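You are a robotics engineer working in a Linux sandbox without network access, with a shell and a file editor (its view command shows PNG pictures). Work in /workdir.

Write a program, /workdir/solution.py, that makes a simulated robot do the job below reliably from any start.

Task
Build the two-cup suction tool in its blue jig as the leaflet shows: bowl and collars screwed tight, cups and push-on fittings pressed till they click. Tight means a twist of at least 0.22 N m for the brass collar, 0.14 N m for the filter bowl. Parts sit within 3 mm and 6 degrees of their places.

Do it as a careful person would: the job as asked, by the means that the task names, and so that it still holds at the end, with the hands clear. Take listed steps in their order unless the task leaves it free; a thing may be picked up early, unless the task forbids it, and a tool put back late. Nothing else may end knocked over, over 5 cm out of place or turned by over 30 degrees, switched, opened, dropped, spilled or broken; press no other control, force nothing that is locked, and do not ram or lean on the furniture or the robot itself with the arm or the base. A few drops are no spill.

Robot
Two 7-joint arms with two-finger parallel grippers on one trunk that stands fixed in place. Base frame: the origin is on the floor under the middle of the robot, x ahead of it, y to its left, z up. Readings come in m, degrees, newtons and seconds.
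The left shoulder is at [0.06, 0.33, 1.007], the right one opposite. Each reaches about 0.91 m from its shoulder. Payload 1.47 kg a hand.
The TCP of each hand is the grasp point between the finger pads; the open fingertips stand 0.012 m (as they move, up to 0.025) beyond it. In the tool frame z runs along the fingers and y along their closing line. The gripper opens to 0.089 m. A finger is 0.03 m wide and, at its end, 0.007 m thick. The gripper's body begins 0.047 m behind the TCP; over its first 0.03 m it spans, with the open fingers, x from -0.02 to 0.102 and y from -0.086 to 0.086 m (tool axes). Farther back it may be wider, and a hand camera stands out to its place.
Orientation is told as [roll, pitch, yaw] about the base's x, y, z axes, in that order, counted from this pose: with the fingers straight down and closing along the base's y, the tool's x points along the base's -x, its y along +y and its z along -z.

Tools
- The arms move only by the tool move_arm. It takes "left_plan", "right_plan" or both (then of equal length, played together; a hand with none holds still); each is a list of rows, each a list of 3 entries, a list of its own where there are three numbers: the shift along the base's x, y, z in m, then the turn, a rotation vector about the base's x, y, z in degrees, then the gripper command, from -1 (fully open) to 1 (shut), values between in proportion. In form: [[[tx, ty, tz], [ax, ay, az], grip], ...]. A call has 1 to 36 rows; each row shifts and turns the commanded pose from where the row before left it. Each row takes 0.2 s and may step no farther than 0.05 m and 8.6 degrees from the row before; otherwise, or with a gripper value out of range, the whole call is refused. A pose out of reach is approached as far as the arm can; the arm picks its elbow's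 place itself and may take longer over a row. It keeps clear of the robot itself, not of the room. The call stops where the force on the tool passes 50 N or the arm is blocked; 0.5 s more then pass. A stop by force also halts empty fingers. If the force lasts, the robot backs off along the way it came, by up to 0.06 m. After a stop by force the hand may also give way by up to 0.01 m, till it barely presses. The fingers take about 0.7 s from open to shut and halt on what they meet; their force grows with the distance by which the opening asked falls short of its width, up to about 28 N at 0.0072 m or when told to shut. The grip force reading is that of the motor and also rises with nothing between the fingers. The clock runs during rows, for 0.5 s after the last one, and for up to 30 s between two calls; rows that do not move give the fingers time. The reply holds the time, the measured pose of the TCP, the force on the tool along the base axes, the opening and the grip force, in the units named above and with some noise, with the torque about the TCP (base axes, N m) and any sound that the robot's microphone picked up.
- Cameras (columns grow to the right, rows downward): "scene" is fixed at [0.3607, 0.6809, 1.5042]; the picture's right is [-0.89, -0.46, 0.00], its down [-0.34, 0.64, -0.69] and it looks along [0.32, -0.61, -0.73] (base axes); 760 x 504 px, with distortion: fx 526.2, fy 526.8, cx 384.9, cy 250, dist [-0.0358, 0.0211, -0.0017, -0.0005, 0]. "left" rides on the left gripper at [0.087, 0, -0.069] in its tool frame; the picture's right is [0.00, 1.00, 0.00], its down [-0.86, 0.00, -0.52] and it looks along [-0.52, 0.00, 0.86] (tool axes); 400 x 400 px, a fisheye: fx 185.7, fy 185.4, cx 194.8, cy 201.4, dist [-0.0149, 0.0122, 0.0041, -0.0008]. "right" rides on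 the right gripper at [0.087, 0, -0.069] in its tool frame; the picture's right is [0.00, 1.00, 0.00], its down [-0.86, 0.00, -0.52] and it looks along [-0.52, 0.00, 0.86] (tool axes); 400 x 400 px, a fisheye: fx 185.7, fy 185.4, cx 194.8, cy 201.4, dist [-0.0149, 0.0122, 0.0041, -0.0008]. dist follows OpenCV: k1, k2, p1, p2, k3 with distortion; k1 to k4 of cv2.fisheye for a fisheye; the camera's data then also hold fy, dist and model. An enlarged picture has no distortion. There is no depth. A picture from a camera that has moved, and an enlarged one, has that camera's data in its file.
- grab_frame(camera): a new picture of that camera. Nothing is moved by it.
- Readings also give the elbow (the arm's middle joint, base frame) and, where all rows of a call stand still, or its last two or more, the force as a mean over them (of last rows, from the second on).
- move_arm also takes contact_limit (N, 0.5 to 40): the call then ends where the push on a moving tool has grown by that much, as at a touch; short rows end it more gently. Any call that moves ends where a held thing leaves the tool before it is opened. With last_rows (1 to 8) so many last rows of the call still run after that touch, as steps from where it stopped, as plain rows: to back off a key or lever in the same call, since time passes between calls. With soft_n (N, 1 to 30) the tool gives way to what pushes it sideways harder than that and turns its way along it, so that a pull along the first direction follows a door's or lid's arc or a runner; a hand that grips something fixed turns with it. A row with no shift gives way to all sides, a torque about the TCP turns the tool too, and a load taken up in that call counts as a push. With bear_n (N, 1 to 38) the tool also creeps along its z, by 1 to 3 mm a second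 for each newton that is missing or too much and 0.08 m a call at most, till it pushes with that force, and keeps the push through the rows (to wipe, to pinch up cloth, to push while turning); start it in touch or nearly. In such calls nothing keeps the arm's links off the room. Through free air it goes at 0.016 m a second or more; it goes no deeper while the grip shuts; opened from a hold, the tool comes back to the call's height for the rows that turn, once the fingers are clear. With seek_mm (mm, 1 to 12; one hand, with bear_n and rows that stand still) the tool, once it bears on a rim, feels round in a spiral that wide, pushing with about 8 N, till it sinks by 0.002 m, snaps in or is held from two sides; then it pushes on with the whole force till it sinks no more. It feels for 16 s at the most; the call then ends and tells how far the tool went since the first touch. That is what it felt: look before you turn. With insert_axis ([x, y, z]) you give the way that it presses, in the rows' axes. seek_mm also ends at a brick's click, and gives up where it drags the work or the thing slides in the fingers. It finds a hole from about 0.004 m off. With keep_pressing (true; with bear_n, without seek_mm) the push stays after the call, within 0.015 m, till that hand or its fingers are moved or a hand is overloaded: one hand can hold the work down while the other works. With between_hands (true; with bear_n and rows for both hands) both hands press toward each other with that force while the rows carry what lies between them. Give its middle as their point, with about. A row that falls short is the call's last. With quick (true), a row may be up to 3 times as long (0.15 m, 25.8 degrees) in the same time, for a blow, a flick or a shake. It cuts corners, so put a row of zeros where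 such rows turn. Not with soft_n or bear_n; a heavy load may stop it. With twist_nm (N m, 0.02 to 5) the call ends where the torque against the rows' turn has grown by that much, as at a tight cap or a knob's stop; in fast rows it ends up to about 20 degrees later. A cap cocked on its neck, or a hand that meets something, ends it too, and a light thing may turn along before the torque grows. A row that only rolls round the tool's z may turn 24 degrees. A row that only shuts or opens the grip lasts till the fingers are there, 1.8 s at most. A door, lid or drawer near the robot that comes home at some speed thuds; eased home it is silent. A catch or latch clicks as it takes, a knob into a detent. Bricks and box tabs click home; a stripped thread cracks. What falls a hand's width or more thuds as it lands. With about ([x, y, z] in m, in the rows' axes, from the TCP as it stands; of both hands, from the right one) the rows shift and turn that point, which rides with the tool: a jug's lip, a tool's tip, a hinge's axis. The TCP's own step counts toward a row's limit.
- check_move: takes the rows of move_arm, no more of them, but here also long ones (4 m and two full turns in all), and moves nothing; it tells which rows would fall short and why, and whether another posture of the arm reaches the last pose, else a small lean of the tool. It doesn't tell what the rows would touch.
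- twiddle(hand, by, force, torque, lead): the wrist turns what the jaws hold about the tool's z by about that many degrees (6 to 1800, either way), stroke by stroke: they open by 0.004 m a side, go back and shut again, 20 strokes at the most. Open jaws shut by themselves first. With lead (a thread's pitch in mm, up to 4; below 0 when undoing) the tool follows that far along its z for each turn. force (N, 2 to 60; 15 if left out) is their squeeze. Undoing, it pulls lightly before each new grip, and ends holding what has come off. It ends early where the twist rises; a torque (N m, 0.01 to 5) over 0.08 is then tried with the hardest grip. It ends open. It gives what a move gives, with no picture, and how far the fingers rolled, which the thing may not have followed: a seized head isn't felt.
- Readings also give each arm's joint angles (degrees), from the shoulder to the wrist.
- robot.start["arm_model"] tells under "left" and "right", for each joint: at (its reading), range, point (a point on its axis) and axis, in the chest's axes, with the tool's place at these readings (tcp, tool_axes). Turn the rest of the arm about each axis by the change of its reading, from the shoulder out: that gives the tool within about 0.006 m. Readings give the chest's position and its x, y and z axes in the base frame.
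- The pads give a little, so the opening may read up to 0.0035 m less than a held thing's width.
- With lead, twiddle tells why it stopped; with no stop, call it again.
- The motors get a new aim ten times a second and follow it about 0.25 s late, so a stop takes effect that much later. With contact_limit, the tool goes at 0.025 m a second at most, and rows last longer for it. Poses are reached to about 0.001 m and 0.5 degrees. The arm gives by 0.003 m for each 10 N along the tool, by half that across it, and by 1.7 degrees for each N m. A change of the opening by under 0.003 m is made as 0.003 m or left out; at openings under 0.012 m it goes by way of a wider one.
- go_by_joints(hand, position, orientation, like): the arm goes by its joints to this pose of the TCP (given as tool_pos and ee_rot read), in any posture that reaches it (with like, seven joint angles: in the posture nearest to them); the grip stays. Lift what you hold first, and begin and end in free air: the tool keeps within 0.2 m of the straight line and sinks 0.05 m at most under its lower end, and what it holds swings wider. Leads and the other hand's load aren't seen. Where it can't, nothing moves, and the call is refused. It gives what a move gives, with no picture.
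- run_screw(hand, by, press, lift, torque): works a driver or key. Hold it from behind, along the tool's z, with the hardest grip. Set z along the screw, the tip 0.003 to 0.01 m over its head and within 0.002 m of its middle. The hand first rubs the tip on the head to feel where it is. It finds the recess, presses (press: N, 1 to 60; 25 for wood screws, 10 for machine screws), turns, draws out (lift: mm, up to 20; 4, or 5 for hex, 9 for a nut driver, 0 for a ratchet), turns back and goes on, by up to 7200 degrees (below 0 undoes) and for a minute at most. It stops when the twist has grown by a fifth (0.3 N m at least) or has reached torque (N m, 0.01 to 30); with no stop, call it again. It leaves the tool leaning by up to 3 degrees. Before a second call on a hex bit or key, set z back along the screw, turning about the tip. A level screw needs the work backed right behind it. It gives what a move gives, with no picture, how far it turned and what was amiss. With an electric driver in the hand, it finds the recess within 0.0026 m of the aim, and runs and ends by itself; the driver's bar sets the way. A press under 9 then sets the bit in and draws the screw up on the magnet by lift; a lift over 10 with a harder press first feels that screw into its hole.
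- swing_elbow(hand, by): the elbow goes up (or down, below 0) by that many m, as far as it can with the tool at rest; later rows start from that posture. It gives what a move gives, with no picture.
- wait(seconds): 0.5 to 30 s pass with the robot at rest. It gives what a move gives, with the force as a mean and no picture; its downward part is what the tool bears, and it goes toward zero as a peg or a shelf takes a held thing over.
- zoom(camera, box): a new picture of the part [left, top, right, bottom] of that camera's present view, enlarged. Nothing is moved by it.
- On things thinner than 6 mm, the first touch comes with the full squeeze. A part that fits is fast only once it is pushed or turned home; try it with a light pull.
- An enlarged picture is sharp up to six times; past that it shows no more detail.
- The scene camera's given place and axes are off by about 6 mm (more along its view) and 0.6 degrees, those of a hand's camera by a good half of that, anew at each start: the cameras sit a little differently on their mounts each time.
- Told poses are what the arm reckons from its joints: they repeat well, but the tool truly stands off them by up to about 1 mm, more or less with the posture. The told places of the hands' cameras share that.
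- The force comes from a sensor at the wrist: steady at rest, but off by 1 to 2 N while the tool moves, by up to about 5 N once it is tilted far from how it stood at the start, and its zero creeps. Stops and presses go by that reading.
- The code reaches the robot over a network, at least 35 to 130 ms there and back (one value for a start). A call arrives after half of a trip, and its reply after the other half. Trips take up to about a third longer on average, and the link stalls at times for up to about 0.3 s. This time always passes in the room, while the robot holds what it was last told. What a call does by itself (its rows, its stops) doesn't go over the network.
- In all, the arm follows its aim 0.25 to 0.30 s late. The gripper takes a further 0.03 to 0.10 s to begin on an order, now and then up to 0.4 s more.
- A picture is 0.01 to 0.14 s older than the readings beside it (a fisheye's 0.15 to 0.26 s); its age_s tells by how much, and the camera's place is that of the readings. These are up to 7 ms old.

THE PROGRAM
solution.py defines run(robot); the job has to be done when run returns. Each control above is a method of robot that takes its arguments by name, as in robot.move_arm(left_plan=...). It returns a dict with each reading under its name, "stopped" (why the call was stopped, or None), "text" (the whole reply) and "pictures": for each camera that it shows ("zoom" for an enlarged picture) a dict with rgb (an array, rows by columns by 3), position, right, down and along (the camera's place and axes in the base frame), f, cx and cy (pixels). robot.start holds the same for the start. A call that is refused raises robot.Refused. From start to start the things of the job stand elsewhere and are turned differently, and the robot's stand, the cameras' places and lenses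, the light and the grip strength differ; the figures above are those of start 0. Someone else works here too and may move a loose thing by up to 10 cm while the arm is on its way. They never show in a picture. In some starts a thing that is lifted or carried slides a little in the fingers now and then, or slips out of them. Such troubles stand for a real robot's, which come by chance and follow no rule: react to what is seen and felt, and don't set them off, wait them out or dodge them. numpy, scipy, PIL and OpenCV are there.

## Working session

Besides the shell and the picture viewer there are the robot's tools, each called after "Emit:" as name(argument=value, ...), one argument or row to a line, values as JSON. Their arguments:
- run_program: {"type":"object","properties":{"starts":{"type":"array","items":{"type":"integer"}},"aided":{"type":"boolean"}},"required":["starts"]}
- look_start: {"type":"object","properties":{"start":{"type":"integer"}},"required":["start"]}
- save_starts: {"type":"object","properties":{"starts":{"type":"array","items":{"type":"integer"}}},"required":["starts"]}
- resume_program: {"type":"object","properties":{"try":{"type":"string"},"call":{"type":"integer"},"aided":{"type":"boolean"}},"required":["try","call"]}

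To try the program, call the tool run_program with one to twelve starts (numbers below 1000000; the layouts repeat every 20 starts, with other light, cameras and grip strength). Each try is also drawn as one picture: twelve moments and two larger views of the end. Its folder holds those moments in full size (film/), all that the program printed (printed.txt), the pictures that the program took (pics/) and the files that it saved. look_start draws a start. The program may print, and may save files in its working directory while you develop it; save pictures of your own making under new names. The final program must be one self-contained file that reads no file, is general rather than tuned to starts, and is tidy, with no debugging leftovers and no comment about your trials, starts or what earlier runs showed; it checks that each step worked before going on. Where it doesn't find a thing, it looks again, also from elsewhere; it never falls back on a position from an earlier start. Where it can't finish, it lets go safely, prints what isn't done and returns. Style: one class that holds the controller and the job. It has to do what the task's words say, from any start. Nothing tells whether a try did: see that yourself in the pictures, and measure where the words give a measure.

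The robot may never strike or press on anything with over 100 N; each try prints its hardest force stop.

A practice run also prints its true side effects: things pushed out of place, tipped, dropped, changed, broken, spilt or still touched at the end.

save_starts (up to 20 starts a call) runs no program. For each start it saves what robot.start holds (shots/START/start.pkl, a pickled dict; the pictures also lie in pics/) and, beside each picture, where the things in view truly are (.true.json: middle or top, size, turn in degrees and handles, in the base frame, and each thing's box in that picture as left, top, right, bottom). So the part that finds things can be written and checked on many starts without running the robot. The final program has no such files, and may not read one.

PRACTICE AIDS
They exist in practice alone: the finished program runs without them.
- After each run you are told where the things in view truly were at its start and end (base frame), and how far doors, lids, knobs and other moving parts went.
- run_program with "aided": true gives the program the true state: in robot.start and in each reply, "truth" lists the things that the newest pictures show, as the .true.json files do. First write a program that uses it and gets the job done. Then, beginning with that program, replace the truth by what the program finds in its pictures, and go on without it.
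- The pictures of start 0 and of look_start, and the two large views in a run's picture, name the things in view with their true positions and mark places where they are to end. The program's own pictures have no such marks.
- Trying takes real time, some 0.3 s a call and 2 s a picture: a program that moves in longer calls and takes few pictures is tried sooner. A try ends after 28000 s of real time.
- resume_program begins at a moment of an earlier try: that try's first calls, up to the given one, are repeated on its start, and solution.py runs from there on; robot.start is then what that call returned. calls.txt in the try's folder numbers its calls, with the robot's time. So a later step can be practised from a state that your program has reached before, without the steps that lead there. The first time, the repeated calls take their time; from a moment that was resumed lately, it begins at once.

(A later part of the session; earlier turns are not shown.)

```bash
cd /workdir/dev/src; cat p5_parts.py p6_plan.py
```

```text
    # ---- finding parts

    def bare(self, view):
        """The pixels in which nothing but the table and loose parts can show."""
        places = np.stack(np.meshgrid(*map(np.arange, view.image.shape[1::-1])), -1)
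        points = on_level(view, places, self.table.z)
        fixed = solids_of(self.jig, margin=0.002) + solids_of(self.leaflet, margin=0.008)
        fixed += [solid for body in self.mounted() for solid in solids_of(body, margin=0.002)]
        load = self.arms[view.hand].load
        fixed += [] if load is None else placed(solids_of(load), *view.tool, 0.003)
        return self.on_table(points, 0.004) & ~cover(view, fixed + view.fingers)

    def on_table(self, points, margin):
        aside = np.abs(points[..., 1] - self.jig.position[1])
        return (points[..., 0] > self.table.front + margin) & (aside < BENCH - margin)

    def tints(self, view, bare):
        """Brightness and two hues of each pixel against the table round it."""
        small = cv2.resize(view.image, None, fx=0.25, fy=0.25, interpolation=cv2.INTER_AREA)
        seen = cv2.resize(bare.astype(np.uint8), small.shape[1::-1], interpolation=cv2.INTER_NEAREST) > 0
        usual = np.median(small[seen], 0)
        small = np.clip(np.where(seen[..., None], 150 * small / usual, 150), 1, 255).round().astype(np.uint8)
        reach = int(min(14 * view.scale, 60)) + 1
        small = cv2.medianBlur(np.pad(small, ((reach,), (reach,), (0,)), constant_values=150), 2 * reach + 1)
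        ground = cv2.blur(small[reach:-reach, reach:-reach] / 150, (5, 5)) * usual
        ratio = np.log((view.image / cv2.resize(ground, bare.shape[::-1]) + 0.1) / 1.1)
        return ratio @ HUES

    def evidence(self, view, bare):
        """For each paint a map, from -1 up, of how much likelier it is than the table or anything else."""
        tints = self.tints(view, bare)
        logs = {paint: -4 * np.log1p((((tints - mean) / spread) ** 2).sum(2) / 5) - np.log(spread).sum()
                for paint, (mean, spread) in PAINTS.items()}
        other = np.logaddexp(logs.pop("table"), 0.5)
        return {paint: (np.clip((log - other) / 3, -1, 2) * bare).astype(np.float32) for paint, log in logs.items()}

    def match(self, view, evidence, body, slack=14):
        """Slides a part's painted outline over the evidence: its best score, and the part there."""
        far = np.linalg.norm(middle(body) - view.position)
        centre = pixels(view, middle(body))
        scale = np.linalg.norm(pixels(view, middle(body) + MM * np.eye(3)) - centre, axis=1).max()
        half, slack = int(34 * scale), int(slack * scale)
        shrink = max(scale / 0.8, 1)
        solids = sorted(solids_of(body, "look"), key=lambda s: -np.linalg.norm(s.centre - view.position))
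        size = int(2 * half / shrink) + 1
        solids = [s for s in solids if s.paint != "inner"]
        labels, paints = np.zeros((size, size), np.uint8), sorted({s.paint for s in solids})
        for solid in solids:
            if solid.paint != "hole" or np.linalg.norm(solid.centre - view.position) < far:
                corners = (silhouette(view, solid) - centre + half) / shrink
                cv2.fillConvexPoly(labels, np.round(16 * corners).astype(np.int32), paints.index(solid.paint) + 1, shift=4)
        steps = np.arange(size + 2 * int(slack / shrink)) * shrink - half - int(slack / shrink) * shrink
        window = (np.stack(np.meshgrid(steps, steps), -1) + centre).astype(np.float32)
        scores = sum(cv2.matchTemplate(cv2.remap(evidence[paint], window, None, cv2.INTER_LINEAR),
                                       (labels == index + 1).astype(np.float32), cv2.TM_CCORR)
                     for index, paint in enumerate(paints) if paint != "hole")
        _, score, _, place = cv2.minMaxLoc(scores)
        point = on_level(view, centre + steps[list(place)] + half, middle(body)[2])
        found = Record(kind=body.kind, position=body.position + point - middle(body), axes=body.axes)
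        return score * (shrink / scale) ** 2, score / max((labels > 0).sum(), 1), found

    def refine(self, view, body, slack):
        """A resting part laid onto its edges in a picture, the share of them that fits, and their length."""
        turning = not KINDS[body.kind].round or abs(body.axes[2, 2]) < 0.5
        pivot, others = middle(body), solids_of(self.jig)
        edge = self.edges(view, solids_of(body, "look"), others)
        if len(edge.points) < 20:
            return body, 0.0, 0.0

        def where(edge, change):
            return pixels(view, moved(edge.points, change, pivot))

        shifts = np.pad(grid(slack, 1.5, 2), ((0, 0), (0, 4)))
        steps = pixels(view, pivot + shifts[:, :3] * MM) - pixels(view, pivot)
        turns = np.outer((-12, -6, 0, 6, 12) if turning else (0,), np.eye(6)[5])
        scores = np.array([self.contrast(edge, where(edge, spin) + steps[:, None]).mean(1) for spin in turns])
        best = np.unravel_index(scores.argmax(), scores.shape)
        body = shifted(body, turns[best[0]] + shifts[best[1]], pivot)
        pivot, edge = middle(body), self.edges(view, solids_of(body, "look"), others)
        change, share = self.fit([edge], where, [3, 3, 0, 0, 0, 6 * turning], reaches=(3, 2, 1.5, 1.5))
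        return shifted(body, change, pivot), share, edge.length

    def explain(self, view, evidence, kind, point):
        """The resting part of a kind that best explains the colours and edges round a point, or None."""
        guesses = []
        for group in postures(kind):
            matches = [self.match(view, evidence, resting(kind, axes, point)) for axes in group]
            scores = np.array([match[0] for match in matches])
            peaks = (scores >= np.roll(scores, 1)) & (scores >= np.roll(scores, -1)) | (scores > 0.97 * scores.max())
            for index, slack in product([i for i in np.argsort(-scores) if peaks[i] and scores[i] > 50][:4], (1.5, 6)):
                body, share, length = self.refine(view, matches[index][2], slack)
                score, fill, _ = self.match(view, evidence, body, 0)
                body.merit, body.quality = score + 5 * length * (share - 0.7), share * np.clip(2 * fill + 0.3, 0, 1)
                body.debug = [score, fill, share]
                guesses.append(body)
        return max(guesses, key=lambda body: body.merit, default=None)

    def find_parts(self, view, bare, evidence):
        """The loose parts that a picture shows, each with a weight: how well it shows them."""
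        guesses, parts = [], []
        for kind in COUNTS:
            known = KINDS[kind]
            blurred = cv2.GaussianBlur(evidence[known.mark], (0, 0), 2 * view.scale)
            _, _, stats, centres = cv2.connectedComponentsWithStats((blurred > 0.15).astype(np.uint8))
            for centre in centres[1:][stats[1:, cv2.CC_STAT_AREA] > 50 * view.scale ** 2]:
                point = on_level(view, centre, self.table.z + known.girth.min() / 2) - known.girth.min() / 2 * UP
                guesses.append(self.explain(view, evidence, kind, point))
        taken = np.zeros_like(bare)
        for body in sorted(filter(None, guesses), key=lambda body: -body.merit):
            mask = cover(view, solids_of(body))
            if (mask & taken).sum() < 0.25 * mask.sum():
                taken |= cv2.dilate(mask.astype(np.uint8), np.ones((5, 5))) > 0
                body.quality *= self.in_sight(view, bare, body) ** 2
                sight = view.position - middle(body)
                body.weight = body.quality ** 2 * unit(sight)[2] * min(view.f * MM / np.linalg.norm(sight), 2)
                if body.quality > 0.3 and body.merit > 80:
                    parts.append(body)
        return parts

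    @staticmethod
    def in_sight(view, bare, body):
        """The share of a part's outline that lies on the bare table in a picture."""
        block = solids_of(body)[0]
        return min((cover(view, [block]) & bare).sum() / cv2.contourArea(silhouette(view, block)), 1)

    def take_in(self, view):
        """Brings the list of loose parts up to date with a picture."""
        bare = self.bare(view)
        if bare.mean() < 0.08:
            return
        far = on_level(view, np.argwhere(bare).mean(0)[::-1], self.table.z) - view.position
        view.scale = view.f * MM / (far @ view.axes[:, 2])
        evidence = self.evidence(view, bare)
        found, kept = self.find_parts(view, bare, evidence), []
        for old in self.loose:
            same = [new for new in found if np.linalg.norm(middle(new) - middle(old)) < 0.017]
            if same:
                found = [new for new in found if new is not same[0]]
                if same[0].weight > 0.8 * old.weight:
                    vars(old).update(vars(same[0]))
            elif self.in_sight(view, bare, old) > 0.6 and self.match(view, evidence, old, 3)[1] < 0.05:
                continue
            kept.append(old)
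        self.loose = kept + found

    # ---- planning: which hand takes a part, how, and where to

    def yaws(self, hand, point, first=0.0, spacing=15.0):
        """The yaws of a series that a wrist can take at a point."""
        least = heading(point - self.arms[hand].shoulder) + 15
        return np.arange(least + (first - least) % spacing, least + 330, spacing)

    def strain(self, hand, poses):
        """How hard it is for an arm to come down to poses, and how like they are to ones that went wrong."""
        low, high = self.solve(hand, np.vstack([poses, raised(poses, HOVER + 0.02)]))[1].reshape(2, -1)
        alike = [(np.abs(poses - pose) < (0.06, 0.06, 1, 25, 12)).all(1) for other, pose in self.shunned if other == hand]
        return np.maximum(low, high) + 2.5 * sum(alike)

    def crowding(self, pose, width, without=(), heights=(0, 0.012, 0.025, 0.04, 0.055, HOVER)):
        """How tight it is for a hand to come down to a pose: infinite where it would touch something."""
        points = hand_points(round(width / MM))
        poses = pose + np.outer(heights, np.eye(5)[2])
        if self.clearance(poses[:1], points[::5], without, MM)[0] < 0:
            return np.inf
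        pads, rest = (self.clearance(poses, points[which], without).min() for which in (points[:, 2] > -0.02, points[:, 2] <= -0.02))
        if pads < 0.0002 or rest < 0.003:
            return np.inf
        return max(1 - pads / 0.006, 0) ** 2 + 3 * max(1 - rest / 0.012, 0) ** 2

    @staticmethod
    def cheapest(options, extra, most=60):
        """The option that costs least with an extra that is slow to reckon, or None."""
        best = None
        for option in sorted((o for o in options if np.isfinite(o.cost)), key=lambda o: o.cost)[:most]:
            if best and option.cost >= best.cost:
                break
            option.cost += extra(option)
            if option.cost < (best.cost if best else np.inf):
                best = option
        return best

    def approach(self, grasp, part):
        """Chooses how far the fingers open for a grasp, and tells how tight that is."""
        for spare, cost in ((0.016, 0), (0.009, 1.5)):
            grasp.opening = grasp.width + spare
            cost += self.crowding(grasp.pose, grasp.opening, [part])
            if np.isfinite(cost):
                break
        return cost

    def grasps(self, part, tipping=False, thorough=False):
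        """The best grasp of a part for each hand, each tilt and, unless it stands on a round end, each side."""
        known, found = KINDS[part.kind], []
        standing = known.round and abs(part.axes[2, 2]) > 0.5
        level = [axis for axis in range(2 if tipping else 3) if abs(part.axes[2, axis]) < 0.5]
        tilts = TIPPING_TILTS if tipping else range(-40, 60, 5) if thorough else TILTS
        for hand in HANDS:
            groups = []
            for axis, tilt in product(level[:1] if standing else level, tilts):
                yaws = self.yaws(hand, part.position, heading(part.axes[:, axis]) + 90, 15 if standing else 180)
                options = [pinch(part, yaw, tilt, tipping, offset) for yaw in yaws for offset in OFFSETS[:6 if thorough else 1]]
                if tipping and abs(part.axes[2, 2]) < 0.5:
                    options = [o for o in options if o.normal[2] > 0.9 or (known.either_way and o.normal[2] < -0.9)]
                for option in options:
                    option.hand, option.part = hand, part
                    option.cost = (max(-tilt, 0) / 45) ** 2 + (0 if tipping else (tilt / 35) ** 2) + 2 * (axis == 2)
                    option.cost += np.count_nonzero(option.offset)
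                groups.append(options)
            every = [option for options in groups for option in options]
            if every:
                for option, strain in zip(every, self.strain(hand, np.array([option.pose for option in every]))):
                    option.cost += strain
            found += [self.cheapest(options, lambda option: self.approach(option, part), 140) for options in groups]
        return list(filter(None, found))

    def site_poses(self, hand, site, grasp, spacing=15.0):
        """The poses at which a held part is let down on its site."""
        point, first = self.on_bar(site, site.rest).position, 0.0
        if not KINDS[site.kind].round:
            first, spacing = heading(self.jig.axes[:, 0]) + 90 * (abs(grasp.held.axes[1, 0]) > 0.5), 180
        return setting(grasp.held, grasp.normal, point, self.yaws(hand, point, first, spacing))

    def letting_go(self, option, site, width):
        """Chooses how far above its site a part is let go, and tells what that costs."""
        slides = site.twist is None and site.entry - site.rest > 0.03
        costs = {}
        for drop in (0, 0.002, 0.008, 0.015, 0.022, 0.03) if slides else (0,):
            heights = np.arange(drop, max(site.entry - site.rest + 0.03, HOVER), 0.012)
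            costs[drop] = 60 * drop + max(self.crowding(option.pose, width + spare, [site], heights) for spare in (0, 0.012))
            if costs[drop] < 60 * drop + 1:
                break
        option.drop = min(costs, key=costs.get)
        return costs[option.drop]

    def direct_move(self, part, site):
        """The best way to take an upright part straight to its site, or None."""
        def place(grasp):
            poses = self.site_poses(grasp.hand, site, grasp)
            options = [Record(pose=pose, cost=strain + abs(pose[3] - grasp.pose[3]) / 400)
                       for pose, strain in zip(poses, self.strain(grasp.hand, poses))]
            grasp.goal = self.cheapest(options, lambda option: self.letting_go(option, site, grasp.width))
            return grasp.goal.cost if grasp.goal else np.inf

        return self.cheapest(self.grasps(part), place)

    def spots(self, part):
        """Free points on the table before and beside the jig, with what each costs."""
        x, y = np.meshgrid(np.arange(self.table.front + 0.055, self.jig.position[0] + 0.06, 0.015),
                           self.jig.position[1] + np.arange(-0.42, 0.42, 0.015))
        points = np.stack([x.ravel(), y.ravel(), np.full(x.size, self.table.z)], 1)
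        room = self.gap(points[:, None] + 0.004 * UP, self.obstacles([part]), 0.075)
        costs = 4 * (1 - room / 0.075) ** 2 + 8 * points[:, 1] ** 2 + 4 * np.maximum(points[:, 0] - 0.6, 0)
        costs[room < KINDS[part.kind].girth.max() / 2 + 0.016] = np.inf
        chosen = []
        while np.isfinite(costs).any() and len(chosen) < 16:
            chosen.append((points[costs.argmin()], costs.min()))
            costs[np.linalg.norm(points - chosen[-1][0], axis=1) < 0.045] = np.inf
        return chosen

    def outlook(self, part, instead, site):
        """What it would cost to get on with a part that rested elsewhere."""
        loose, self.loose = self.loose, [part] + [other for other in self.loose if other is not instead]
        if upright(part):
            costs = [move.cost for move in filter(None, [self.direct_move(part, site)])]
        else:
            later = 5 if abs(part.axes[2, 2]) < 0.5 else 15
            costs = [later + grasp.cost for grasp in self.grasps(part, True)]
        self.loose = loose
        return min(costs, default=40)

    def staging_move(self, grasps, site):
        """The best way to put a part down on the table, so that it can be got on with, or None."""
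        options, outlooks = [], {}
        spots = self.spots(grasps[0].part) if grasps else []
        for grasp in sorted(grasps, key=lambda grasp: grasp.cost)[:5]:
            trials = [(index, yaw) for index, (point, _) in enumerate(spots) for yaw in self.yaws(grasp.hand, point, spacing=20)]
            if not trials:
                continue
            indices, yaws = map(np.array, zip(*trials))
            poses = setting(grasp.held, grasp.normal, np.array([spots[i][0] for i in indices]), yaws)
            for index, pose, strain in zip(indices, poses, self.strain(grasp.hand, poses)):
                result = in_room(grasp.held, pose[:3], attitude(pose))
                facing = 0 if KINDS[result.kind].either_way else 1 + result.axes[0, 2]
                cost = grasp.cost + spots[index][1] + strain + facing + abs(pose[3] - grasp.pose[3]) / 400
                options.append(Record(grasp=grasp, pose=pose, result=result, index=index, cost=cost))

        def extra(option):
            grasp, result = option.grasp, option.result
            cost = self.crowding(option.pose, grasp.width + 0.014, [grasp.part])
            plain = KINDS[result.kind].round and abs(result.axes[2, 2]) > 0.5
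            key = (option.index, *np.round(result.axes[2]), 0 if plain else round(option.pose[3]))
            if np.isfinite(cost) and key not in outlooks:
                outlooks[key] = self.outlook(result, grasp.part, site) if len(outlooks) < 8 else np.inf
            return cost + outlooks.get(key, np.inf)

        best = self.cheapest(options, extra, 400)
        if best:
            best.grasp.goal, best.grasp.cost = best, best.cost
        return best and best.grasp

    def relocation(self, part, site):
        """The best way to take a part as it rests to a better spot, or None."""
        grasps = self.grasps(part)
        if min((grasp.cost for grasp in grasps), default=np.inf) > 6:
            grasps = self.grasps(part, thorough=True)
        return self.staging_move(grasps, site)

    def next_move(self, part, site):
        """The next transfer that brings a part nearer to its site, or None."""
        best = self.direct_move(part, site) if upright(part) else self.staging_move(self.grasps(part, True), site)
        if best and best.cost < (6 if upright(part) else 11):
            return best
        other = self.relocation(part, site)
        return other if other and (not best or other.cost < best.cost - 1) else best

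    def barred(self):
        """The loose parts that will be hard to get at once the steps before theirs are done."""
        loose, found = self.loose, []
        self.steps, steps = leaflet_steps(), self.steps
        for sites in self.steps:
            for part in [part for part in loose if part.kind == sites[0].kind]:
                if min((grasp.cost for grasp in self.grasps(part)), default=np.inf) > 6:
                    found.append(part)
            self.loose = [part for part in self.loose if part.kind != sites[0].kind]
            for site in sites:
                site.foot = site.seat
        self.loose, self.steps = loose, steps
        return found

    def stroke(self, site):
        """The hand and the row of poses with which a threaded part is turned farthest, or None."""
        part, options = self.on_bar(site, site.rest), []
        for hand, tilt in product(HANDS, TILTS):
            grasp = pinch(part, 0, tilt)
            poses = self.site_poses(hand, site, grasp, 10)[::-1]
            strain = self.strain(hand, poses)
            options.append(Record(hand=hand, grasp=grasp, poses=poses, strain=strain,
                                  cost=20 / max((strain < 3).sum(), 1e-9) + abs(tilt) / 30))

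        def shortening(option):
            heights = (site.seat - site.rest, 0, 0.02)
            free = [strain < 3 and self.crowding(pose, option.grasp.width + 0.01, [site], heights) < 2
                    for pose, strain in zip(option.poses, option.strain)]
            ends = np.flatnonzero(np.diff([False, *free, False])).reshape(-1, 2)
            first, last = max(ends, key=lambda end: end[1] - end[0], default=(0, 0))
            option.poses = option.poses[first:last]
            return 20 / (last - first) - 20 / len(np.flatnonzero(option.strain < 3)) if last - first > 3 else np.inf

        return self.cheapest(options, shortening)

    def push(self, site):
        """The hand and the pose with which the fingertips bear on a part's top, or None."""
        part, options = self.on_bar(site, site.foot), []
        block = solids_of(part)[0]
        for hand in HANDS:
            poses = np.array([(0, 0, 0, yaw, tilt) for yaw in self.yaws(hand, part.position) for tilt in TILTS], float)
            edge = np.outer(-np.sign(poses[:, 4]), (PAD, 0, 0)) + (0, 0, fingertip(site.tips))
            poses[:, :3] = block.centre + block.half[2] * UP - (attitude(poses) @ edge[..., None])[..., 0]
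            options += [Record(hand=hand, pose=pose, cost=strain + (pose[4] / 20) ** 2 + 0.5 * self.arms[hand].parked
                               + abs(pose[3] - self.pose(hand)[3]) / 400) for pose, strain in zip(poses, self.strain(hand, poses))]
        return self.cheapest(options, lambda option: self.crowding(option.pose, site.tips, [site]), 150)
```

```bash
cd /workdir/dev/src; cat p7_act.py
```

```text
    # ---- handling: picking up, putting down, fitting, pressing and screwing

    def lower(self, hand, level, pace=0.0015):
        """Lets the tool down to a height or till it touches; tells whether it met nothing."""
        return self.shift(hand, min(level - self.pose(hand)[2], 0) * UP, pace, contact_limit=5)

    def rise(self, hand, height=HOVER):
        if not self.line(hand, raised(self.pose(hand), height), 0.02):
            raise RuntimeError(f"the {hand} hand was stopped as it rose: {self.now['stopped']}")

    def bear_down(self, hand, most, enough):
        """Presses straight down, a little harder each time, up to a force or till it is enough.

        The arm's give would take the tool outward; it is kept over its spot as by a soft spring.
        """
        start = self.tool(hand)[0]
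        aim, inward = start, unit((self.arms[hand].shoulder - start) * (1, 1, 0))
        while not enough() and self.felt(hand)[0, 2] < most and aim[2] > start[2] - 0.05:
            aside = 0.7 * (start - self.tool(hand)[0]) + self.felt(hand)[0] / 3000
            nudge = aside * (1, 1, 0) + 0.002 * (0.2 * inward - UP)
            if not self.shift(hand, nudge):
                return
            aim = aim + nudge
            self.note("bear", (self.tool(hand)[0] - start) / MM, self.felt(hand)[0])
        self.shift(hand, self.tool(hand)[0] - aim, 0.01)

    def holding(self, hand):
        arm = self.arms[hand]
        return self.width(hand) > arm.opening + 0.0015 and self.now[hand + "_finger_force"] > 4

    def check_grip(self, hand):
        if not self.holding(hand):
            raise RuntimeError(f"the {self.arms[hand].load.kind} has left the fingers")

    def clasp(self, hand, kind, width):
        """Shuts the fingers on a part, and checks that they hold something of its width."""
        self.grip(hand, width - KINDS[kind].squeeze)
        if not self.holding(hand) or abs(self.width(hand) + KINDS[kind].give - width) > 0.004:
            self.grip(hand, width + 0.012)
            raise RuntimeError(f"the fingers did not close on the {kind}")

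    def pick(self, move):
        """Looks at a part from above its grasp and lifts it; tells whether it still lay as planned."""
        hand, part, planned = move.hand, move.part, copy(move.part)
        self.travel(hand, raised(move.pose, HOVER))
        self.grip(hand, move.opening)
        part.weight = 0.0
        self.take_in(self.zoom(hand, self.square(middle(part), 0.06)))
        if not any(part is other for other in self.loose) or part.kind != planned.kind:
            return False
        alike = np.abs(part.axes[2]) @ np.abs(planned.axes[2]) > 0.9 and upright(part) == upright(planned)
        twist = 0.0
        if not (KINDS[part.kind].round and abs(part.axes[2, 2]) > 0.5):
            axis = np.abs(planned.axes.T @ attitude(move.pose)[:, 1]).argmax()
            twist = wrap(2 * (heading(part.axes[:, axis]) - heading(planned.axes[:, axis]))) / 2
        grasp = pinch(part, move.pose[3] + twist, move.pose[4], move.tipping, move.offset)
        alike &= KINDS[part.kind].either_way or grasp.normal[2] * move.normal[2] >= -0.1 and abs(grasp.normal[2] - move.normal[2]) < 0.5
        if not alike or abs(twist) > 15 or not np.isfinite(self.crowding(grasp.pose, move.opening, [part])):
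            return False
        self.line(hand, raised(grasp.pose, 0.05))
        self.line(hand, grasp.pose, 0.005, contact_limit=6)
        if self.pose(hand)[2] > grasp.pose[2] + 0.003:
            self.rise(hand)
            raise RuntimeError(f"the fingers met something on their way down to the {part.kind}")
        self.clasp(hand, part.kind, grasp.width)
        self.arms[hand].load, self.arms[hand].move, move.normal = in_hand(part, *self.tool(hand)), move, grasp.normal
        self.loose = [other for other in self.loose if other is not part]
        self.rise(hand)
        return True

    def round_load(self, hand):
        """Points round the held part, with room for it to have slid."""
        return np.vstack([skin(s, 0.02) for s in solids_of(in_room(self.arms[hand].load, *self.tool(hand)), margin=0.005)])

    def check_load(self, hand, view):
        """Measures in a picture how the part sits in the fingers."""
        arm = self.arms[hand]
        self.check_grip(hand)
        body, axes = in_room(arm.load, *view.tool), view.tool[1]
        pivot = middle(body)

        def where(edge, change):
            return pixels(view, moved(edge.points, change, pivot, axes))

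        edge = self.edges(view, solids_of(body, "look"))
        start = self.search(edge, where, np.array([(x, y, 0, 0, 0, 0) for x, y in product(range(-4, 5), (-1, 0, 1))]))
        change, share = self.fit([edge], where, [3, 1.5, 0.3, 0, 1, 0], start, (3, 2, 2, 1.5))
        self.note("load", body.kind, change, share)
        if share > 0.6 and np.linalg.norm(change) > 2.5:
            arm.load = in_hand(shifted(body, change, pivot, axes), *view.tool)

    def check_bar(self, view):
        """Measures in a picture where the bar is as its hand sees it."""
        load, parts = self.arms[view.hand].load, self.mounted()
        solids = solids_of(self.jig, "look") + [s for part in parts for s in solids_of(part, "look")]
        others = placed(STAND, self.jig.position, self.jig.axes)
        others += [] if load is None else solids_of(in_room(load, *view.tool), margin=0.001)

        def where(edge, change):
            return pixels(view, moved(edge.points, change, self.jig.position))

        edge = self.edges(view, solids, others)
        start = self.search(edge, where, np.pad(grid(4, 0.8, 2), ((0, 0), (0, 4))))
        change, share = self.fit([edge], where, [3, 3, 0.2, 0, 0, 0], start, (3, 2, 2, 1.5))
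        self.note("bar", len(edge.points), change, share)
        if share > 0.4:
            self.jig = shifted(self.jig, change * (1, 1, 0, 0, 0, 0), self.jig.position)

    def put_down(self, move):
        """Sets the held part on the table."""
        hand, arm, normal, yaw = move.hand, self.arms[move.hand], move.normal, move.goal.pose[3]
        point = np.append(middle(move.goal.result)[:2], self.table.z)
        self.travel(hand, raised(setting(arm.load, normal, point, [yaw])[0], HOVER))
        self.check_load(hand, self.zoom(hand, self.round_load(hand)))
        pose = setting(arm.load, normal, point, [yaw])[0]
        self.line(hand, raised(pose, 0.04))
        if self.line(hand, raised(pose, 0.004), 0.005, contact_limit=5):
            self.lower(hand, pose[2] - 0.004, 0.001)
        if self.pose(hand)[2] > pose[2] + 0.006:
            self.rise(hand)
            raise RuntimeError(f"something is in the way where the {arm.load.kind} is to be put down")
        part = in_room(arm.load, *self.tool(hand))
        part.weight = 0.0
        self.let_go(hand, 0.014)
        self.loose.append(part)
        self.rise(hand)

    def let_go(self, hand, spare):
        arm = self.arms[hand]
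        self.grip(hand, (self.width(hand) if arm.load is None else arm.move.width) + spare)
        arm.load = None

    def sight(self, hand, site, above):
        """Looks at a site's pin and the held part together, from a pose backed off from the pin."""
        load, axes = self.arms[hand].load, attitude(above)
        pin = drum(7, (-6, 0))
        pin.centre += self.on_bar(site, site.entry if site.kind != "bowl" else 0.009).position
        marks = skin(pin, 0.007)
        for back, up in ((0.03, 0.01), (0.045, 0.01), (0.06, 0.01), (0.08, 0.01), (0.06, 0.04), (0.03, 0.06), (0, 0.06)):
            pose = raised(above, up) - np.append(back * axes[:, 2], (0, 0))
            blocked = hidden(marks, pose[:3] + axes @ CAMERA_AT, solids_of(in_room(load, pose[:3], axes), margin=0.002))
            if (not blocked.any() or back > 0.07 or up > 0.01) and self.clearance(pose[None], self.outline(hand))[0] > 0.008:
                if self.travel(hand, pose, must=False):
                    break
        else:
            raise RuntimeError(f"the {hand} arm cannot bring the {site.kind} over its place")
        view = self.zoom(hand, np.vstack([self.round_load(hand), self.square(pin.centre, 0.018)]))
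        self.check_load(hand, view)
        self.check_bar(view)

    def aim(self, hand, point):
        """Brings the middle of the held part over a point, at its present height."""
        for _ in range(3):
            miss = (point - middle(in_room(self.arms[hand].load, *self.tool(hand)))) * (1, 1, 0)
            if np.linalg.norm(miss) < 0.0002:
                break
            self.shift(hand, miss)

    def sink(self, hand, level, entry):
        """Lowers a held part over a pin, with a gentle push where it catches; tells how much is left."""
        stages = ((entry - 0.004, 0.0012), (level + 0.003, 0.005), (level - 0.002, 0.0012))
        while True:
            free = all(self.lower(hand, stop, pace) for stop, pace in stages if stop < self.pose(hand)[2])
            caught = self.pose(hand)[2]
            self.note("sink", free, (caught - level) / MM, self.felt(hand)[0])
            if free or caught < level + 0.001:
                break
            self.bear_down(hand, 10, lambda: self.pose(hand)[2] < max(caught - 0.003, level))
            if self.pose(hand)[2] > caught - 0.002:
                break
        return self.pose(hand)[2] - level

    def fit_on(self, move, site):
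        """Lets the held part down on its pin and leaves it there."""
        hand, arm, yaw = move.hand, self.arms[move.hand], move.goal.pose[3]
        clear = site.entry - site.rest + 0.003

        def goal():
            return setting(arm.load, move.normal, self.on_bar(site, site.rest).position, [yaw])[0]

        self.sight(hand, site, raised(goal(), clear))
        self.travel(hand, raised(goal(), clear))
        self.tare(hand)
        self.clicked = False
        for offset in PECKS:
            self.aim(hand, self.on_bar(site, 0).position + offset)
            left = self.sink(hand, goal()[2] + move.goal.drop, goal()[2] + clear - 0.003)
            self.check_grip(hand)
            if left + move.goal.drop < max(0.4 * (site.entry - site.rest), clear - 0.025):
                break
            self.shift(hand, (goal()[2] + clear - self.pose(hand)[2]) * UP, 0.005)
        else:
            raise RuntimeError(f"the {site.kind} does not go over its pin")
        self.let_go(hand, 0.012)
        site.foot = site.rest
        self.rise(hand, max(HOVER, clear + 0.01))
        self.inspect(hand, site)

    def come_down(self, hand, site, pose, opening):
        """Brings the open fingers over a mounted part, corrected by a look at it; tells the new pose."""
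        self.travel(hand, raised(pose, HOVER))
        self.grip(hand, opening)
        before = self.on_bar(site, site.foot)
        self.check_bar(self.zoom(hand, self.square(middle(before), 0.04)))
        pose = pose + np.append(self.on_bar(site, site.foot).position - before.position, (0, 0))
        self.line(hand, raised(pose, 0.03))
        self.tare(hand)
        return pose

    def press(self, site):
        """Presses a part down with the fingertips: a push fit till it clicks, another part gently."""
        push = self.push(site)
        if push is None:
            raise RuntimeError(f"no hand can press the {site.kind}")
        hand, pose = push.hand, self.come_down(push.hand, site, push.pose, site.tips)
        level = pose[2] + site.rest - site.foot
        self.line(hand, raised(pose, 0.004), 0.005, contact_limit=5)
        self.sink(hand, level, pose[2])
        if site.click:
            self.bear_down(hand, 45, lambda: self.clicked or self.pose(hand)[2] < level - 0.012)
        self.rise(hand)
        site.foot = site.seat
        self.inspect(hand, site)
        if site.click and not self.clicked:
            site.foot = max(site.foot, site.rest)
            raise RuntimeError(f"the {site.kind} did not click")

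    def screw(self, site):
        """Turns a threaded part down, stroke by stroke, till it takes the twist.

        It turns fast under the robot's guard, and in small steps once that has felt a twist.
        """
        stroke = self.stroke(site)
        if stroke is None:
            raise RuntimeError(f"no hand can turn the {site.kind}")
        hand, width, first, last = stroke.hand, stroke.grasp.width, stroke.poses[0, 3], stroke.poses[-1, 3]
        self.come_down(hand, site, raised(stroke.poses[0], site.foot - site.rest), width + 0.012)
        axis, lead = self.on_bar(site, 0).position, (site.rest - site.seat) / site.run
        idle, twists, wary = [], [], 0

        def twist():
            force, torque = self.felt(hand)
            return torque[2] + np.cross(self.tool(hand)[0] - axis, force)[2]

        def tight():
            return len(twists) > 2 and np.mean(twists[-3:]) > site.twist

        for _ in range(int((site.run + 540) / (first - last)) + 2):
            yaws = np.linspace(self.pose(hand)[3], first, int(abs(first - self.pose(hand)[3]) / 8) + 2)[1:]
            poses = setting(stroke.grasp.held, UP, axis + site.foot * UP, yaws)
            if not (self.move(hand, poses) if idle else self.line(hand, poses[-1], 0.005, contact_limit=6)):
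                raise RuntimeError(f"the fingers met something beside the {site.kind}")
            idle = idle[-5:] + [twist()]
            self.clasp(hand, site.kind, width)
            seating = -0.0005 * UP
            while self.pose(hand)[3] > last + 2.5 and not tight():
                yaw, give = self.pose(hand)[3], self.felt(hand)[0] * (1, 1, 0) / 9000
                axis += give
                pace = 2 if wary else 4 if site.foot < site.seat + 150 * lead else 8
                count = 1 if wary else int(np.ceil(min(yaw - last, 140) / pace))
                pace = min(pace, (yaw - last) / count)
                rows = [((give + seating) / count - pace * lead * UP, -pace * UP)] * count
                about = ((axis - self.tool(hand)[0]) * (1, 1, 0)).tolist()
                free = self.play(hand, rows, about=about, **({} if wary else {"twist_nm": 0.13}))
                self.arms[hand].yaw, seating = yaw - count * pace / 2, 0 * UP
                site.foot = max(site.foot - (yaw - self.pose(hand)[3]) * lead, site.seat)
                twists = twists + [twist() - np.mean(idle)] if wary else []
                wary = 6 if not free or np.mean(twists[-3:] or 0) > 0.06 else max(wary - 1, 0)
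                self.note("turn", self.pose(hand)[3], (site.foot - site.seat) / lead, twist() - np.mean(idle), self.felt(hand)[0], free)
            self.grip(hand, width + 0.012)
            idle.append(twist())
            if tight():
                break
        self.rise(hand)
        if not tight():
            raise RuntimeError(f"the {site.kind} does not come tight")
        site.foot = site.seat
        self.inspect(hand, site)

    def measure(self, view, site):
        """The share of a mounted part's edges that a picture shows, and the height of its foot there."""
        others = solids_of(self.jig, "look") + [s for other in self.mounted([site]) for s in solids_of(other, "look")]
        spread, found = [0.7, 0.7, 2, 0, 0, 2 * (not KINDS[site.kind].round)], [(0.0, site.foot)]

        def where(edge, change):
            return pixels(view, moved(edge.points, change, middle(part)))

        for level in np.arange(site.foot, site.entry + 0.003, 0.002):
            part = self.on_bar(site, level)
            edge = self.edges(view, solids_of(part, "look"), others)
            if len(edge.points) > 30:
                change, share = self.fit([edge], where, spread, reaches=(4, 3, 2, 1.5))
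                found.append((share - 0.04 * np.linalg.norm(change[:2]) - 0.15 * (level > site.foot), level + change[2] * MM))
        return max(found)

    def inspect(self, hand, site):
        """Looks whether a part sits on its pin as low as it should; in doubt, also from other sides."""
        part, looks = self.on_bar(site, site.foot), [(0.0, site.foot)]
        corners = np.vstack([self.square(part.position, 0.035), self.square(part.position + 0.04 * UP, 0.03)])
        for bearings in (None, (100, 120, 140), (220, 240, 260)):
            if bearings is None or self.look_aslant(hand, middle(part), bearings):
                looks.append(self.measure(self.zoom(hand, corners), site))
                share, level = looks[-1]
                self.note("inspect", site.kind, share, (level - site.foot) / MM)
                if share > 0.53 and level < site.foot + 0.003:
                    return
        share, level = max(looks)
        if share < 0.42:
            site.foot, self.last_seen = None, part.position
            raise RuntimeError(f"the {site.kind} is not on its pin")
        if level > site.foot + 0.003:
            site.foot = level
```

```bash
cd /workdir/dev/src; cat p8_job.py x_log.py x_res.py x_run.py; cat ../mk.sh; cat ../vt.py ../logs.py ../ed.py
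```

```text
    # ---- the job

    def get_bearings(self):
        """Finds the jig, the leaflet and the table's edge, and how both hand cameras sit."""
        for hand in HANDS:
            self.park(hand)
        stances = (("left", 0.70, 0.06), ("right", 0.70, 0.0), ("left", 0.62, 0.28), ("right", 0.62, -0.2))
        for hand, x, y in stances:
            point = np.array([x, y, self.table.z])
            if self.look_down(hand, point, 0.46):
                overview = self.zoom(hand, self.square(point, 0.42))
                self.jig = self.jig or self.find_jig(overview)
                self.leaflet = self.jig and self.find_leaflet(overview)
                if self.leaflet:
                    break
        if self.jig is None:
            raise RuntimeError("the jig is not to be seen")
        self.table.front = self.find_front(overview)
        self.table.sides = self.jig.position[1] + np.array([-0.71, 0.71])
        for hand in sorted(HANDS, key=lambda hand: hand != overview.hand):
            if not (self.calibrate(hand, self.bar_views(hand)) or self.calibrate(hand, self.bar_views(hand))):
                raise RuntimeError(f"the {hand} camera does not show the bar well enough")
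            if hand == overview.hand:
                self.table.front = self.find_front(self.corrected(overview, self.arms[hand].eye))
                self.leaflet = self.find_leaflet(overview)
            self.survey(hand)

    def look_at(self, point, height=0.36, half=0.17, hands=None, bearings=(150, 180, 210)):
        """Takes in the table round a point from above, with the nearer hand if it can."""
        for hand in hands or sorted(HANDS, key=lambda hand: np.linalg.norm(point - self.arms[hand].shoulder)):
            if self.arms[hand].load is None and self.look_down(hand, point, height, bearings):
                self.take_in(self.zoom(hand, self.square(point, half)))
                return

    def survey(self, hand, offset=0.0, bearings=(150, 180, 210)):
        """Takes in a hand's half of the table."""
        side = 1 if hand == "left" else -1
        for x, y in ((0.09, 0.13), (0.09, 0.42), (-0.14, 0.42), (-0.14, 0.14)):
            point = self.jig.position + (x, side * (y + offset), -BAR_TOP)
            self.look_at(point, hands=[hand], bearings=bearings)

    def choose(self, sites):
        """A loose part for one of a step's open sites, and that site."""
        wanted = [site for site in sites if site.foot is None]
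        parts = sorted((part for part in self.loose if part.kind == wanted[0].kind), key=lambda part: -part.weight)
        parts = sorted(parts[:len(wanted)], key=lambda part: -(part.position @ self.jig.axes[:, 1]))
        if len(parts) == len(wanted):
            pairs = list(zip(parts, wanted))
        else:
            pairs = list(product(parts, wanted))
        return sorted(pairs, key=lambda pair: np.linalg.norm(pair[0].position - self.on_bar(pair[1], 0).position))

    def hunt(self, kind, near):
        """Looks for a part, first round where it last was and then all over the table."""
        looks = [lambda: self.look_at(near * (1, 1, 0) + self.table.z * UP)] if near is not None else []
        for offset, bearings in ((0, (150, 180, 210)), (-0.12, (60, 90, 270, 300)), (0.08, (30, 330))):
            looks += [lambda hand=hand, how=(offset, bearings): self.survey(hand, *how) for hand in HANDS]
        for look in looks:
            look()
            if any(part.kind == kind for part in self.loose):
                return
        raise RuntimeError(f"no loose {kind} is to be seen")

    def advance(self, sites):
        """Does the next thing that a step of the leaflet needs."""
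        for site in sites:
            if site.foot is not None and not site.done:
                if site.twist:
                    self.screw(site)
                elif site.click or site.foot > site.seat:
                    self.press(site)
                site.done = site.foot == site.seat
                return
        while self.early:
            part = self.early.pop(0)
            site = next(sites[0] for sites in self.steps if sites[0].kind == part.kind)
            move = any(part is other for other in self.loose) and self.relocation(part, site)
            if move:
                return self.transfer(move, site)
        pairs = self.choose(sites)
        for part, site in pairs:
            move = self.next_move(part, site)
            if move:
                return self.transfer(move, site)
        if pairs:
            raise RuntimeError(f"no hand can take the {sites[0].kind}")
        self.hunt(sites[0].kind, self.last_seen)

    def transfer(self, move, site):
        """Takes a part to another spot on the table, or to its site."""
        self.last_seen = middle(move.part)
        self.note("move", move.hand, move.part.kind, move.pose, move.goal.pose, move.cost)
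        if not self.pick(move):
            return
        if hasattr(move.goal, "result"):
            self.put_down(move)
        else:
            self.fit_on(move, site)

    def recover(self, sites):
        """Frees the hands after a trouble: they back off and put down what they still hold."""
        self.shunned += [self.errand] if self.errand else []
        for hand, arm in self.arms.items():
            if arm.parked:
                continue
            if arm.load is not None and not self.holding(hand):
                arm.load, self.last_seen = None, self.tool(hand)[0]
            if arm.load is None and self.holding(hand):
                self.let_go(hand, 0.02)
            for _ in range(3):
                if self.clearance(self.pose(hand)[None], self.outline(hand))[0] < 0.012:
                    self.rise(hand, 0.05)
            if arm.load is not None:
                arm.move.held, arm.move.cost = arm.load, 0.0
                if self.staging_move([arm.move], sites[0]) is None:
                    raise RuntimeError(f"there is no place to put the {arm.load.kind} down")
                self.put_down(arm.move)

    def carry_out(self, sites):
        """Works at a step of the leaflet till it is done, through troubles."""
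        troubles, self.shunned = [], []
        for _ in range(30):
            try:
                if troubles and troubles[-1]:
                    self.recover(sites)
                    troubles.append(None)
                self.advance(sites)
            except (RuntimeError, self.robot.Refused) as trouble:
                self.note("TROUBLE", trouble)
                troubles.append(trouble)
                if sum(map(bool, troubles)) > 5:
                    raise
            if all(site.done for site in sites):
                return
        raise RuntimeError(f"the {sites[0].kind} keeps getting away")

    def build(self):
        if self.jig is None:
            self.get_bearings()
            self.early = 3 * self.barred()
        for sites in self.steps:
            if not all(site.done for site in sites):
                self.carry_out(sites)
        for hand in HANDS:
            self.park(hand)


import pickle, traceback, time as _time
np.set_printoptions(precision=3, suppress=True, linewidth=200)
NAMES={'guide bush':'bush','stem spring':'spring','stem sleeve':'sleeve','filter element':'filter','brass collar':'collar','bellows cup':'cup','filter bowl':'bowl','vacuum sensor':'sensor','vacuum ejector':'ejector','bronze silencer':'silencer'}
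class Logged(Builder):
    def __init__(self, robot):
        self.log = []; self.truth = robot.start.get('truth'); self.notes = open('notes.txt', 'w'); self.states = {}
        outer = self
        class Proxy:
            start = robot.start; Refused = robot.Refused
            def __getattr__(s, name):
                def f(**k):
                    r = getattr(robot, name)(**k)
                    if r.get('pictures'): outer.truth = r.get('truth')
                    outer.calls += 1
                    if r.get('stopped') and not any(w in r['stopped'] for w in ('torque grew', 'push', 'force on the tool changed')): outer.note('STOP', r['stopped'][:150])
                    h = [l for l in r['text'].splitlines() if 'heard' in l]
                    if h: outer.note('HEARD', h)
                    return r
                return f
        self.calls = 0
        super().__init__(Proxy())
    def note(self, *a):
        print(self.calls, round(self.now['time']), *[round(x, 3) if isinstance(x, float) else x for x in a], file=self.notes, flush=True)
    def state(self):
        return pickle.dumps({k: getattr(self, k, None) for k in ('arms', 'table', 'jig', 'leaflet', 'loose', 'steps', 'last_seen', 'clicked', 'early')})
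    def view(self, hand, picture):
        pic = dict(picture); pic['rgb'] = cv2.imencode('.png', pic['rgb'])[1]
        tag = [f.name for f in traceback.extract_stack() if f.name not in ('view', 'zoom')][-1]
        lens = {h: self.arms[h].lens for h in HANDS}
        for h in HANDS: self.arms[h].lens = lens[h] and {k: v for k, v in lens[h].items() if k in ('f', 'cx', 'cy')}
        self.log.append(dict(tag=tag, hand=hand, pic=pic, tool=self.tool(hand), width=self.width(hand), truth=self.truth,
                             q=self.now[hand + '_joint angles'], call=self.calls, state=self.state(), time=self.now['time']))
        return super().view(hand, picture)
    def take_in(self, view):
        super().take_in(view)
        T = [t for t in self.truth or [] if t['name'] in NAMES]
        for p in self.loose:
            if p.weight and T and getattr(p, 'told', None) is not p.position:
                p.told = p.position
                t = min(T, key=lambda t: np.linalg.norm(middle(p) - t['centre'])); e = (middle(p) - t['centre']) / MM
                if np.linalg.norm(e) > 3.5 or NAMES[t['name']] != p.kind: self.note('MISFIND', len(self.log) - 1, p.kind, t['name'], e, p.quality, p.weight)
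    def check_bar(self, view):
        super().check_bar(view)
        T = [t for t in self.truth or [] if t['name'] == 'tool bar']
        if T: self.note('barerr', ((self.jig.position - T[0]['centre']) / MM)[:2].round(1))
    def check_load(self, hand, view):
        p = in_room(self.arms[hand].load, *view.tool)
        super().check_load(hand, view)
        T = [t for t in self.truth or [] if NAMES.get(t['name']) == p.kind]
        if T:
            t = min(T, key=lambda t: np.linalg.norm(middle(p) - t['centre'])); e = (t['centre'] - middle(p)) / MM @ view.tool[1]
            tilt = t['tilt'] - np.degrees(np.arccos(np.clip(p.axes[2, 2], -1, 1)))
            self.note('SLID' if np.linalg.norm(e) > 2.5 or abs(tilt) > 3 else 'inhand', len(self.log) - 1, e.round(1), round(tilt))
    def advance(self, sites):
        self.states[self.calls] = self.state(); self.note('advance', sites[0].kind, len(self.loose))
        return super().advance(sites)
    def hunt(self, kind, near):
        self.note('HUNT', kind, near)
        try: super().hunt(kind, near)
        finally: self.note('HUNTED', [(t['centre'], t['tilt']) for t in self.truth or [] if NAMES.get(t['name']) == kind])
    def save(self):
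        pickle.dump(self.log, open('log.pkl', 'wb')); pickle.dump(self.states, open('states.pkl', 'wb'))

def resumed(robot, run, call):
    s = int(run.split('start')[1])
    start = dict(robot.start)
    start.setdefault('arm_model', pickle.load(open(f'/workdir/shots/{s % 20}/start.pkl', 'rb'))['arm_model'])
    class R:
        Refused = robot.Refused
        def __getattr__(self, n): return getattr(robot, n)
    r = R(); r.start = start
    b = Logged(r); b.calls = call
    states = pickle.load(open(f'/workdir/runs/{run}/states.pkl', 'rb'))
    vars(b).update(pickle.loads(states[max(k for k in states if k <= call)]))
    return b

def finish(b):
    try: b.build()
    except Exception as e:
        b.note(traceback.format_exc()); print('FAILED', b.calls, repr(e)[:150])
    b.save()

def run(robot):
    finish(Logged(robot))
cd /workdir/dev; python3 build.py ../solution.py p0_head.py p0b_kinds.py p1_motion.py p2_vision.py p3_look.py p4_find.py p5_parts.py p6_plan.py p7_act.py p8_job.py x_log.py x_res.py ${1:-x_run.py} && python3 -c "import ast;ast.parse(open('/workdir/solution.py').read())" && wc -l ../solution.py
import pickle,numpy as np,time,types,sys,json
from logs import *
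np.set_printoptions(precision=2,suppress=True,linewidth=170)
exec(''.join(open('/workdir/dev/src/'+n).read() for n in ('p0_head.py','p0b_kinds.py','p1_motion.py','p2_vision.py','p3_look.py','p4_find.py','p5_parts.py','p6_plan.py','p7_act.py','p8_job.py')))
def builder(s=0):
    return Builder(types.SimpleNamespace(start=pickle.load(open(f'/workdir/shots/{s%20}/start.pkl','rb'))))
def mkview(b,l):
    b.tool=lambda h:l['tool']; b.width=lambda h:l['width']
    v=b.view(l['hand'],l['pic']); v.rgb=l['pic']['rgb']; v.log=l; return v
def draw(v,places,k=2,col=(0,255,0),im=None,gam=0.7):
    if im is None: im=cv2.resize(np.clip((v.rgb/255.)**gam*260,0,255).astype(np.uint8),None,fx=k,fy=k,interpolation=cv2.INTER_CUBIC)
    for p in places.reshape(-1,2):
        x,y=((p+0.5)*k-0.5).round().astype(int)
        if 0<=x<im.shape[1] and 0<=y<im.shape[0]: im[y,x]=col
    return im
def rect(v,o,u,w,ur,wr,k,grid=10):
    U,V=np.meshgrid(np.arange(ur[0]*k,ur[1]*k)/k,np.arange(wr[0]*k,wr[1]*k)/k)
    P=o+U[...,None]*np.array(u)/1000+V[...,None]*np.array(w)/1000
    im=cv2.remap(v.rgb,pixels(v,P).astype(np.float32),None,cv2.INTER_CUBIC); im=np.clip((im/255.)**0.7*270,0,255).astype(np.uint8); ov=im.copy()
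    for a in range(int(np.ceil(ur[0]/grid))*grid,int(ur[1]),grid):
        x=int((a-ur[0])*k); cv2.line(ov,(x,0),(x,im.shape[0]),(0,255,0),1)
        for o_ in (im,ov): cv2.putText(o_,str(a),(x+1,10),0,0.35,(255,255,0),1)
    for a in range(int(np.ceil(wr[0]/grid))*grid,int(wr[1]),grid):
        y=int((a-wr[0])*k); cv2.line(ov,(0,y),(im.shape[1],y),(0,255,0),1)
        for o_ in (im,ov): cv2.putText(o_,str(a),(1,y-1),0,0.35,(255,255,0),1)
    return cv2.addWeighted(im,0.8,ov,0.2,0)
RUNS={0:'016',1:'016',2:'015',3:'016',4:'016',6:'016',8:'016',9:'016',12:'016',15:'016',17:'016'}
def survey(s): return load(f'{RUNS[s]}_start{s}')
def barpos(L):
    p=np.array([t for l in L for t in l['truth'] if t['name']=='tool bar'][0]['centre']); p[2]=0.806; return p
def dimedges(b,v,make,d0,pos,axes,others=()):
    """edge samples with their derivative by the dims"""
    base=placed(make(d0),pos,axes); out=[]
    var=[placed(make(d0+0.01*e),pos,axes) for e in np.eye(len(d0))]
    P=[];N=[];D=[]
    for i,s in enumerate(base):
        e=b.edges(v,[s],[*(base if s.paint!='inner' else []),*others])
        if not len(e.points): continue
        loc=(e.points-s.centre)@s.axes/np.maximum(s.half,1e-9)
        P.append(e.points);N.append(e.normals); D.append(np.stack([(w[i].centre+(loc*w[i].half)@w[i].axes.T-e.points)/0.01 for w in var],-1))
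    return Record(view=v,points=np.vstack(P),normals=np.vstack(N),D=np.vstack(D))

NAMES={'guide bush':'bush','stem spring':'spring','stem sleeve':'sleeve','filter element':'filter','brass collar':'collar','bellows cup':'cup','filter bowl':'bowl','vacuum sensor':'sensor','vacuum ejector':'ejector','bronze silencer':'silencer'}
def truebody(t):
    k=NAMES[t['name']]; c=np.array(t['centre'])
    if t['tilt']>45: ax=turn([0,0,t['yaw']+90])@turn([90,0,0])
    else: ax=turn([0,0,t['yaw']])
    return Record(kind=k,position=c-ax[:,2]*KINDS[k].height/2,axes=ax)
def ready(s):
    """builder with calibrated eyes, and the log"""
    L=survey(s); b=builder(s); c=pickle.load(open('/workdir/dev/cal.pkl','rb'))[s]
    for h in HANDS: b.arms[h].eye=c[h][0]; b.jig=b.arms[h].jig=c[h][1]
    return b,L
def at(run,i,L=None):
    """builder in the state of picture i of a run, and the view"""
    L=L or load(run); l=L[i]; b=builder(int(run.split('start')[1])); vars(b).update(pickle.loads(l['state'])); b.note=lambda *a:print(*a)
    v=mkview(b,l); return b,v
def truth_near(v,kind,p):
    T=[t for t in v.log['truth'] if NAMES.get(t['name'])==kind]
    return min(T,key=lambda t:np.linalg.norm(p-t['centre'])) if T else None
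def crop(im,c,h,size=None):
    c=np.array(c).round().astype(int); o=cv2.getRectSubPix(im,(2*int(h),2*int(h)),(float(c[0]),float(c[1])))
    return o if size is None else cv2.resize(o,(size,size),interpolation=cv2.INTER_AREA)
def world(s):
    w=pickle.load(open('/workdir/dev/world.pkl','rb'))[s]; b=builder(s); b.jig,b.leaflet,b.table.front=w['jig'],w['leaflet'],w['front']
    b.table.sides=b.jig.position[1]+np.array([-0.71,0.71]); b.loose=[truebody(t) for t in w['parts']]; b.note=lambda *a:None; return b
import pickle,cv2,numpy as np,glob,sys
def load(run):
    L=pickle.load(open(f'/workdir/runs/{run}/log.pkl','rb'))
    for l in L:
        if 'pic' in l and l['pic']['rgb'].ndim<3: l['pic']['rgb']=cv2.imdecode(l['pic']['rgb'],1)
    return L
def tile(ims,cols):
    h=max(i.shape[0] for i in ims); w=max(i.shape[1] for i in ims)
    M=np.zeros((h*((len(ims)+cols-1)//cols),w*cols,3),np.uint8)
    for i,im in enumerate(ims): M[i//cols*h:i//cols*h+im.shape[0],i%cols*w:i%cols*w+im.shape[1]]=im
    return M
def show(ims,cols,out='/workdir/dev/m.png'): cv2.imwrite(out,tile(ims,cols)[...,::-1])
def sub(p,a,b):
    p='/workdir/dev/src/'+p; s=open(p).read(); assert s.count(a)==1,(p,a,s.count(a)); open(p,'w').write(s.replace(a,b))
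def cut(p,a,b,new):
    p='/workdir/dev/src/'+p; s=open(p).read(); i=s.index(a); j=s.index(b,i) if b else len(s); open(p,'w').write(s[:i]+new+s[j:])
```

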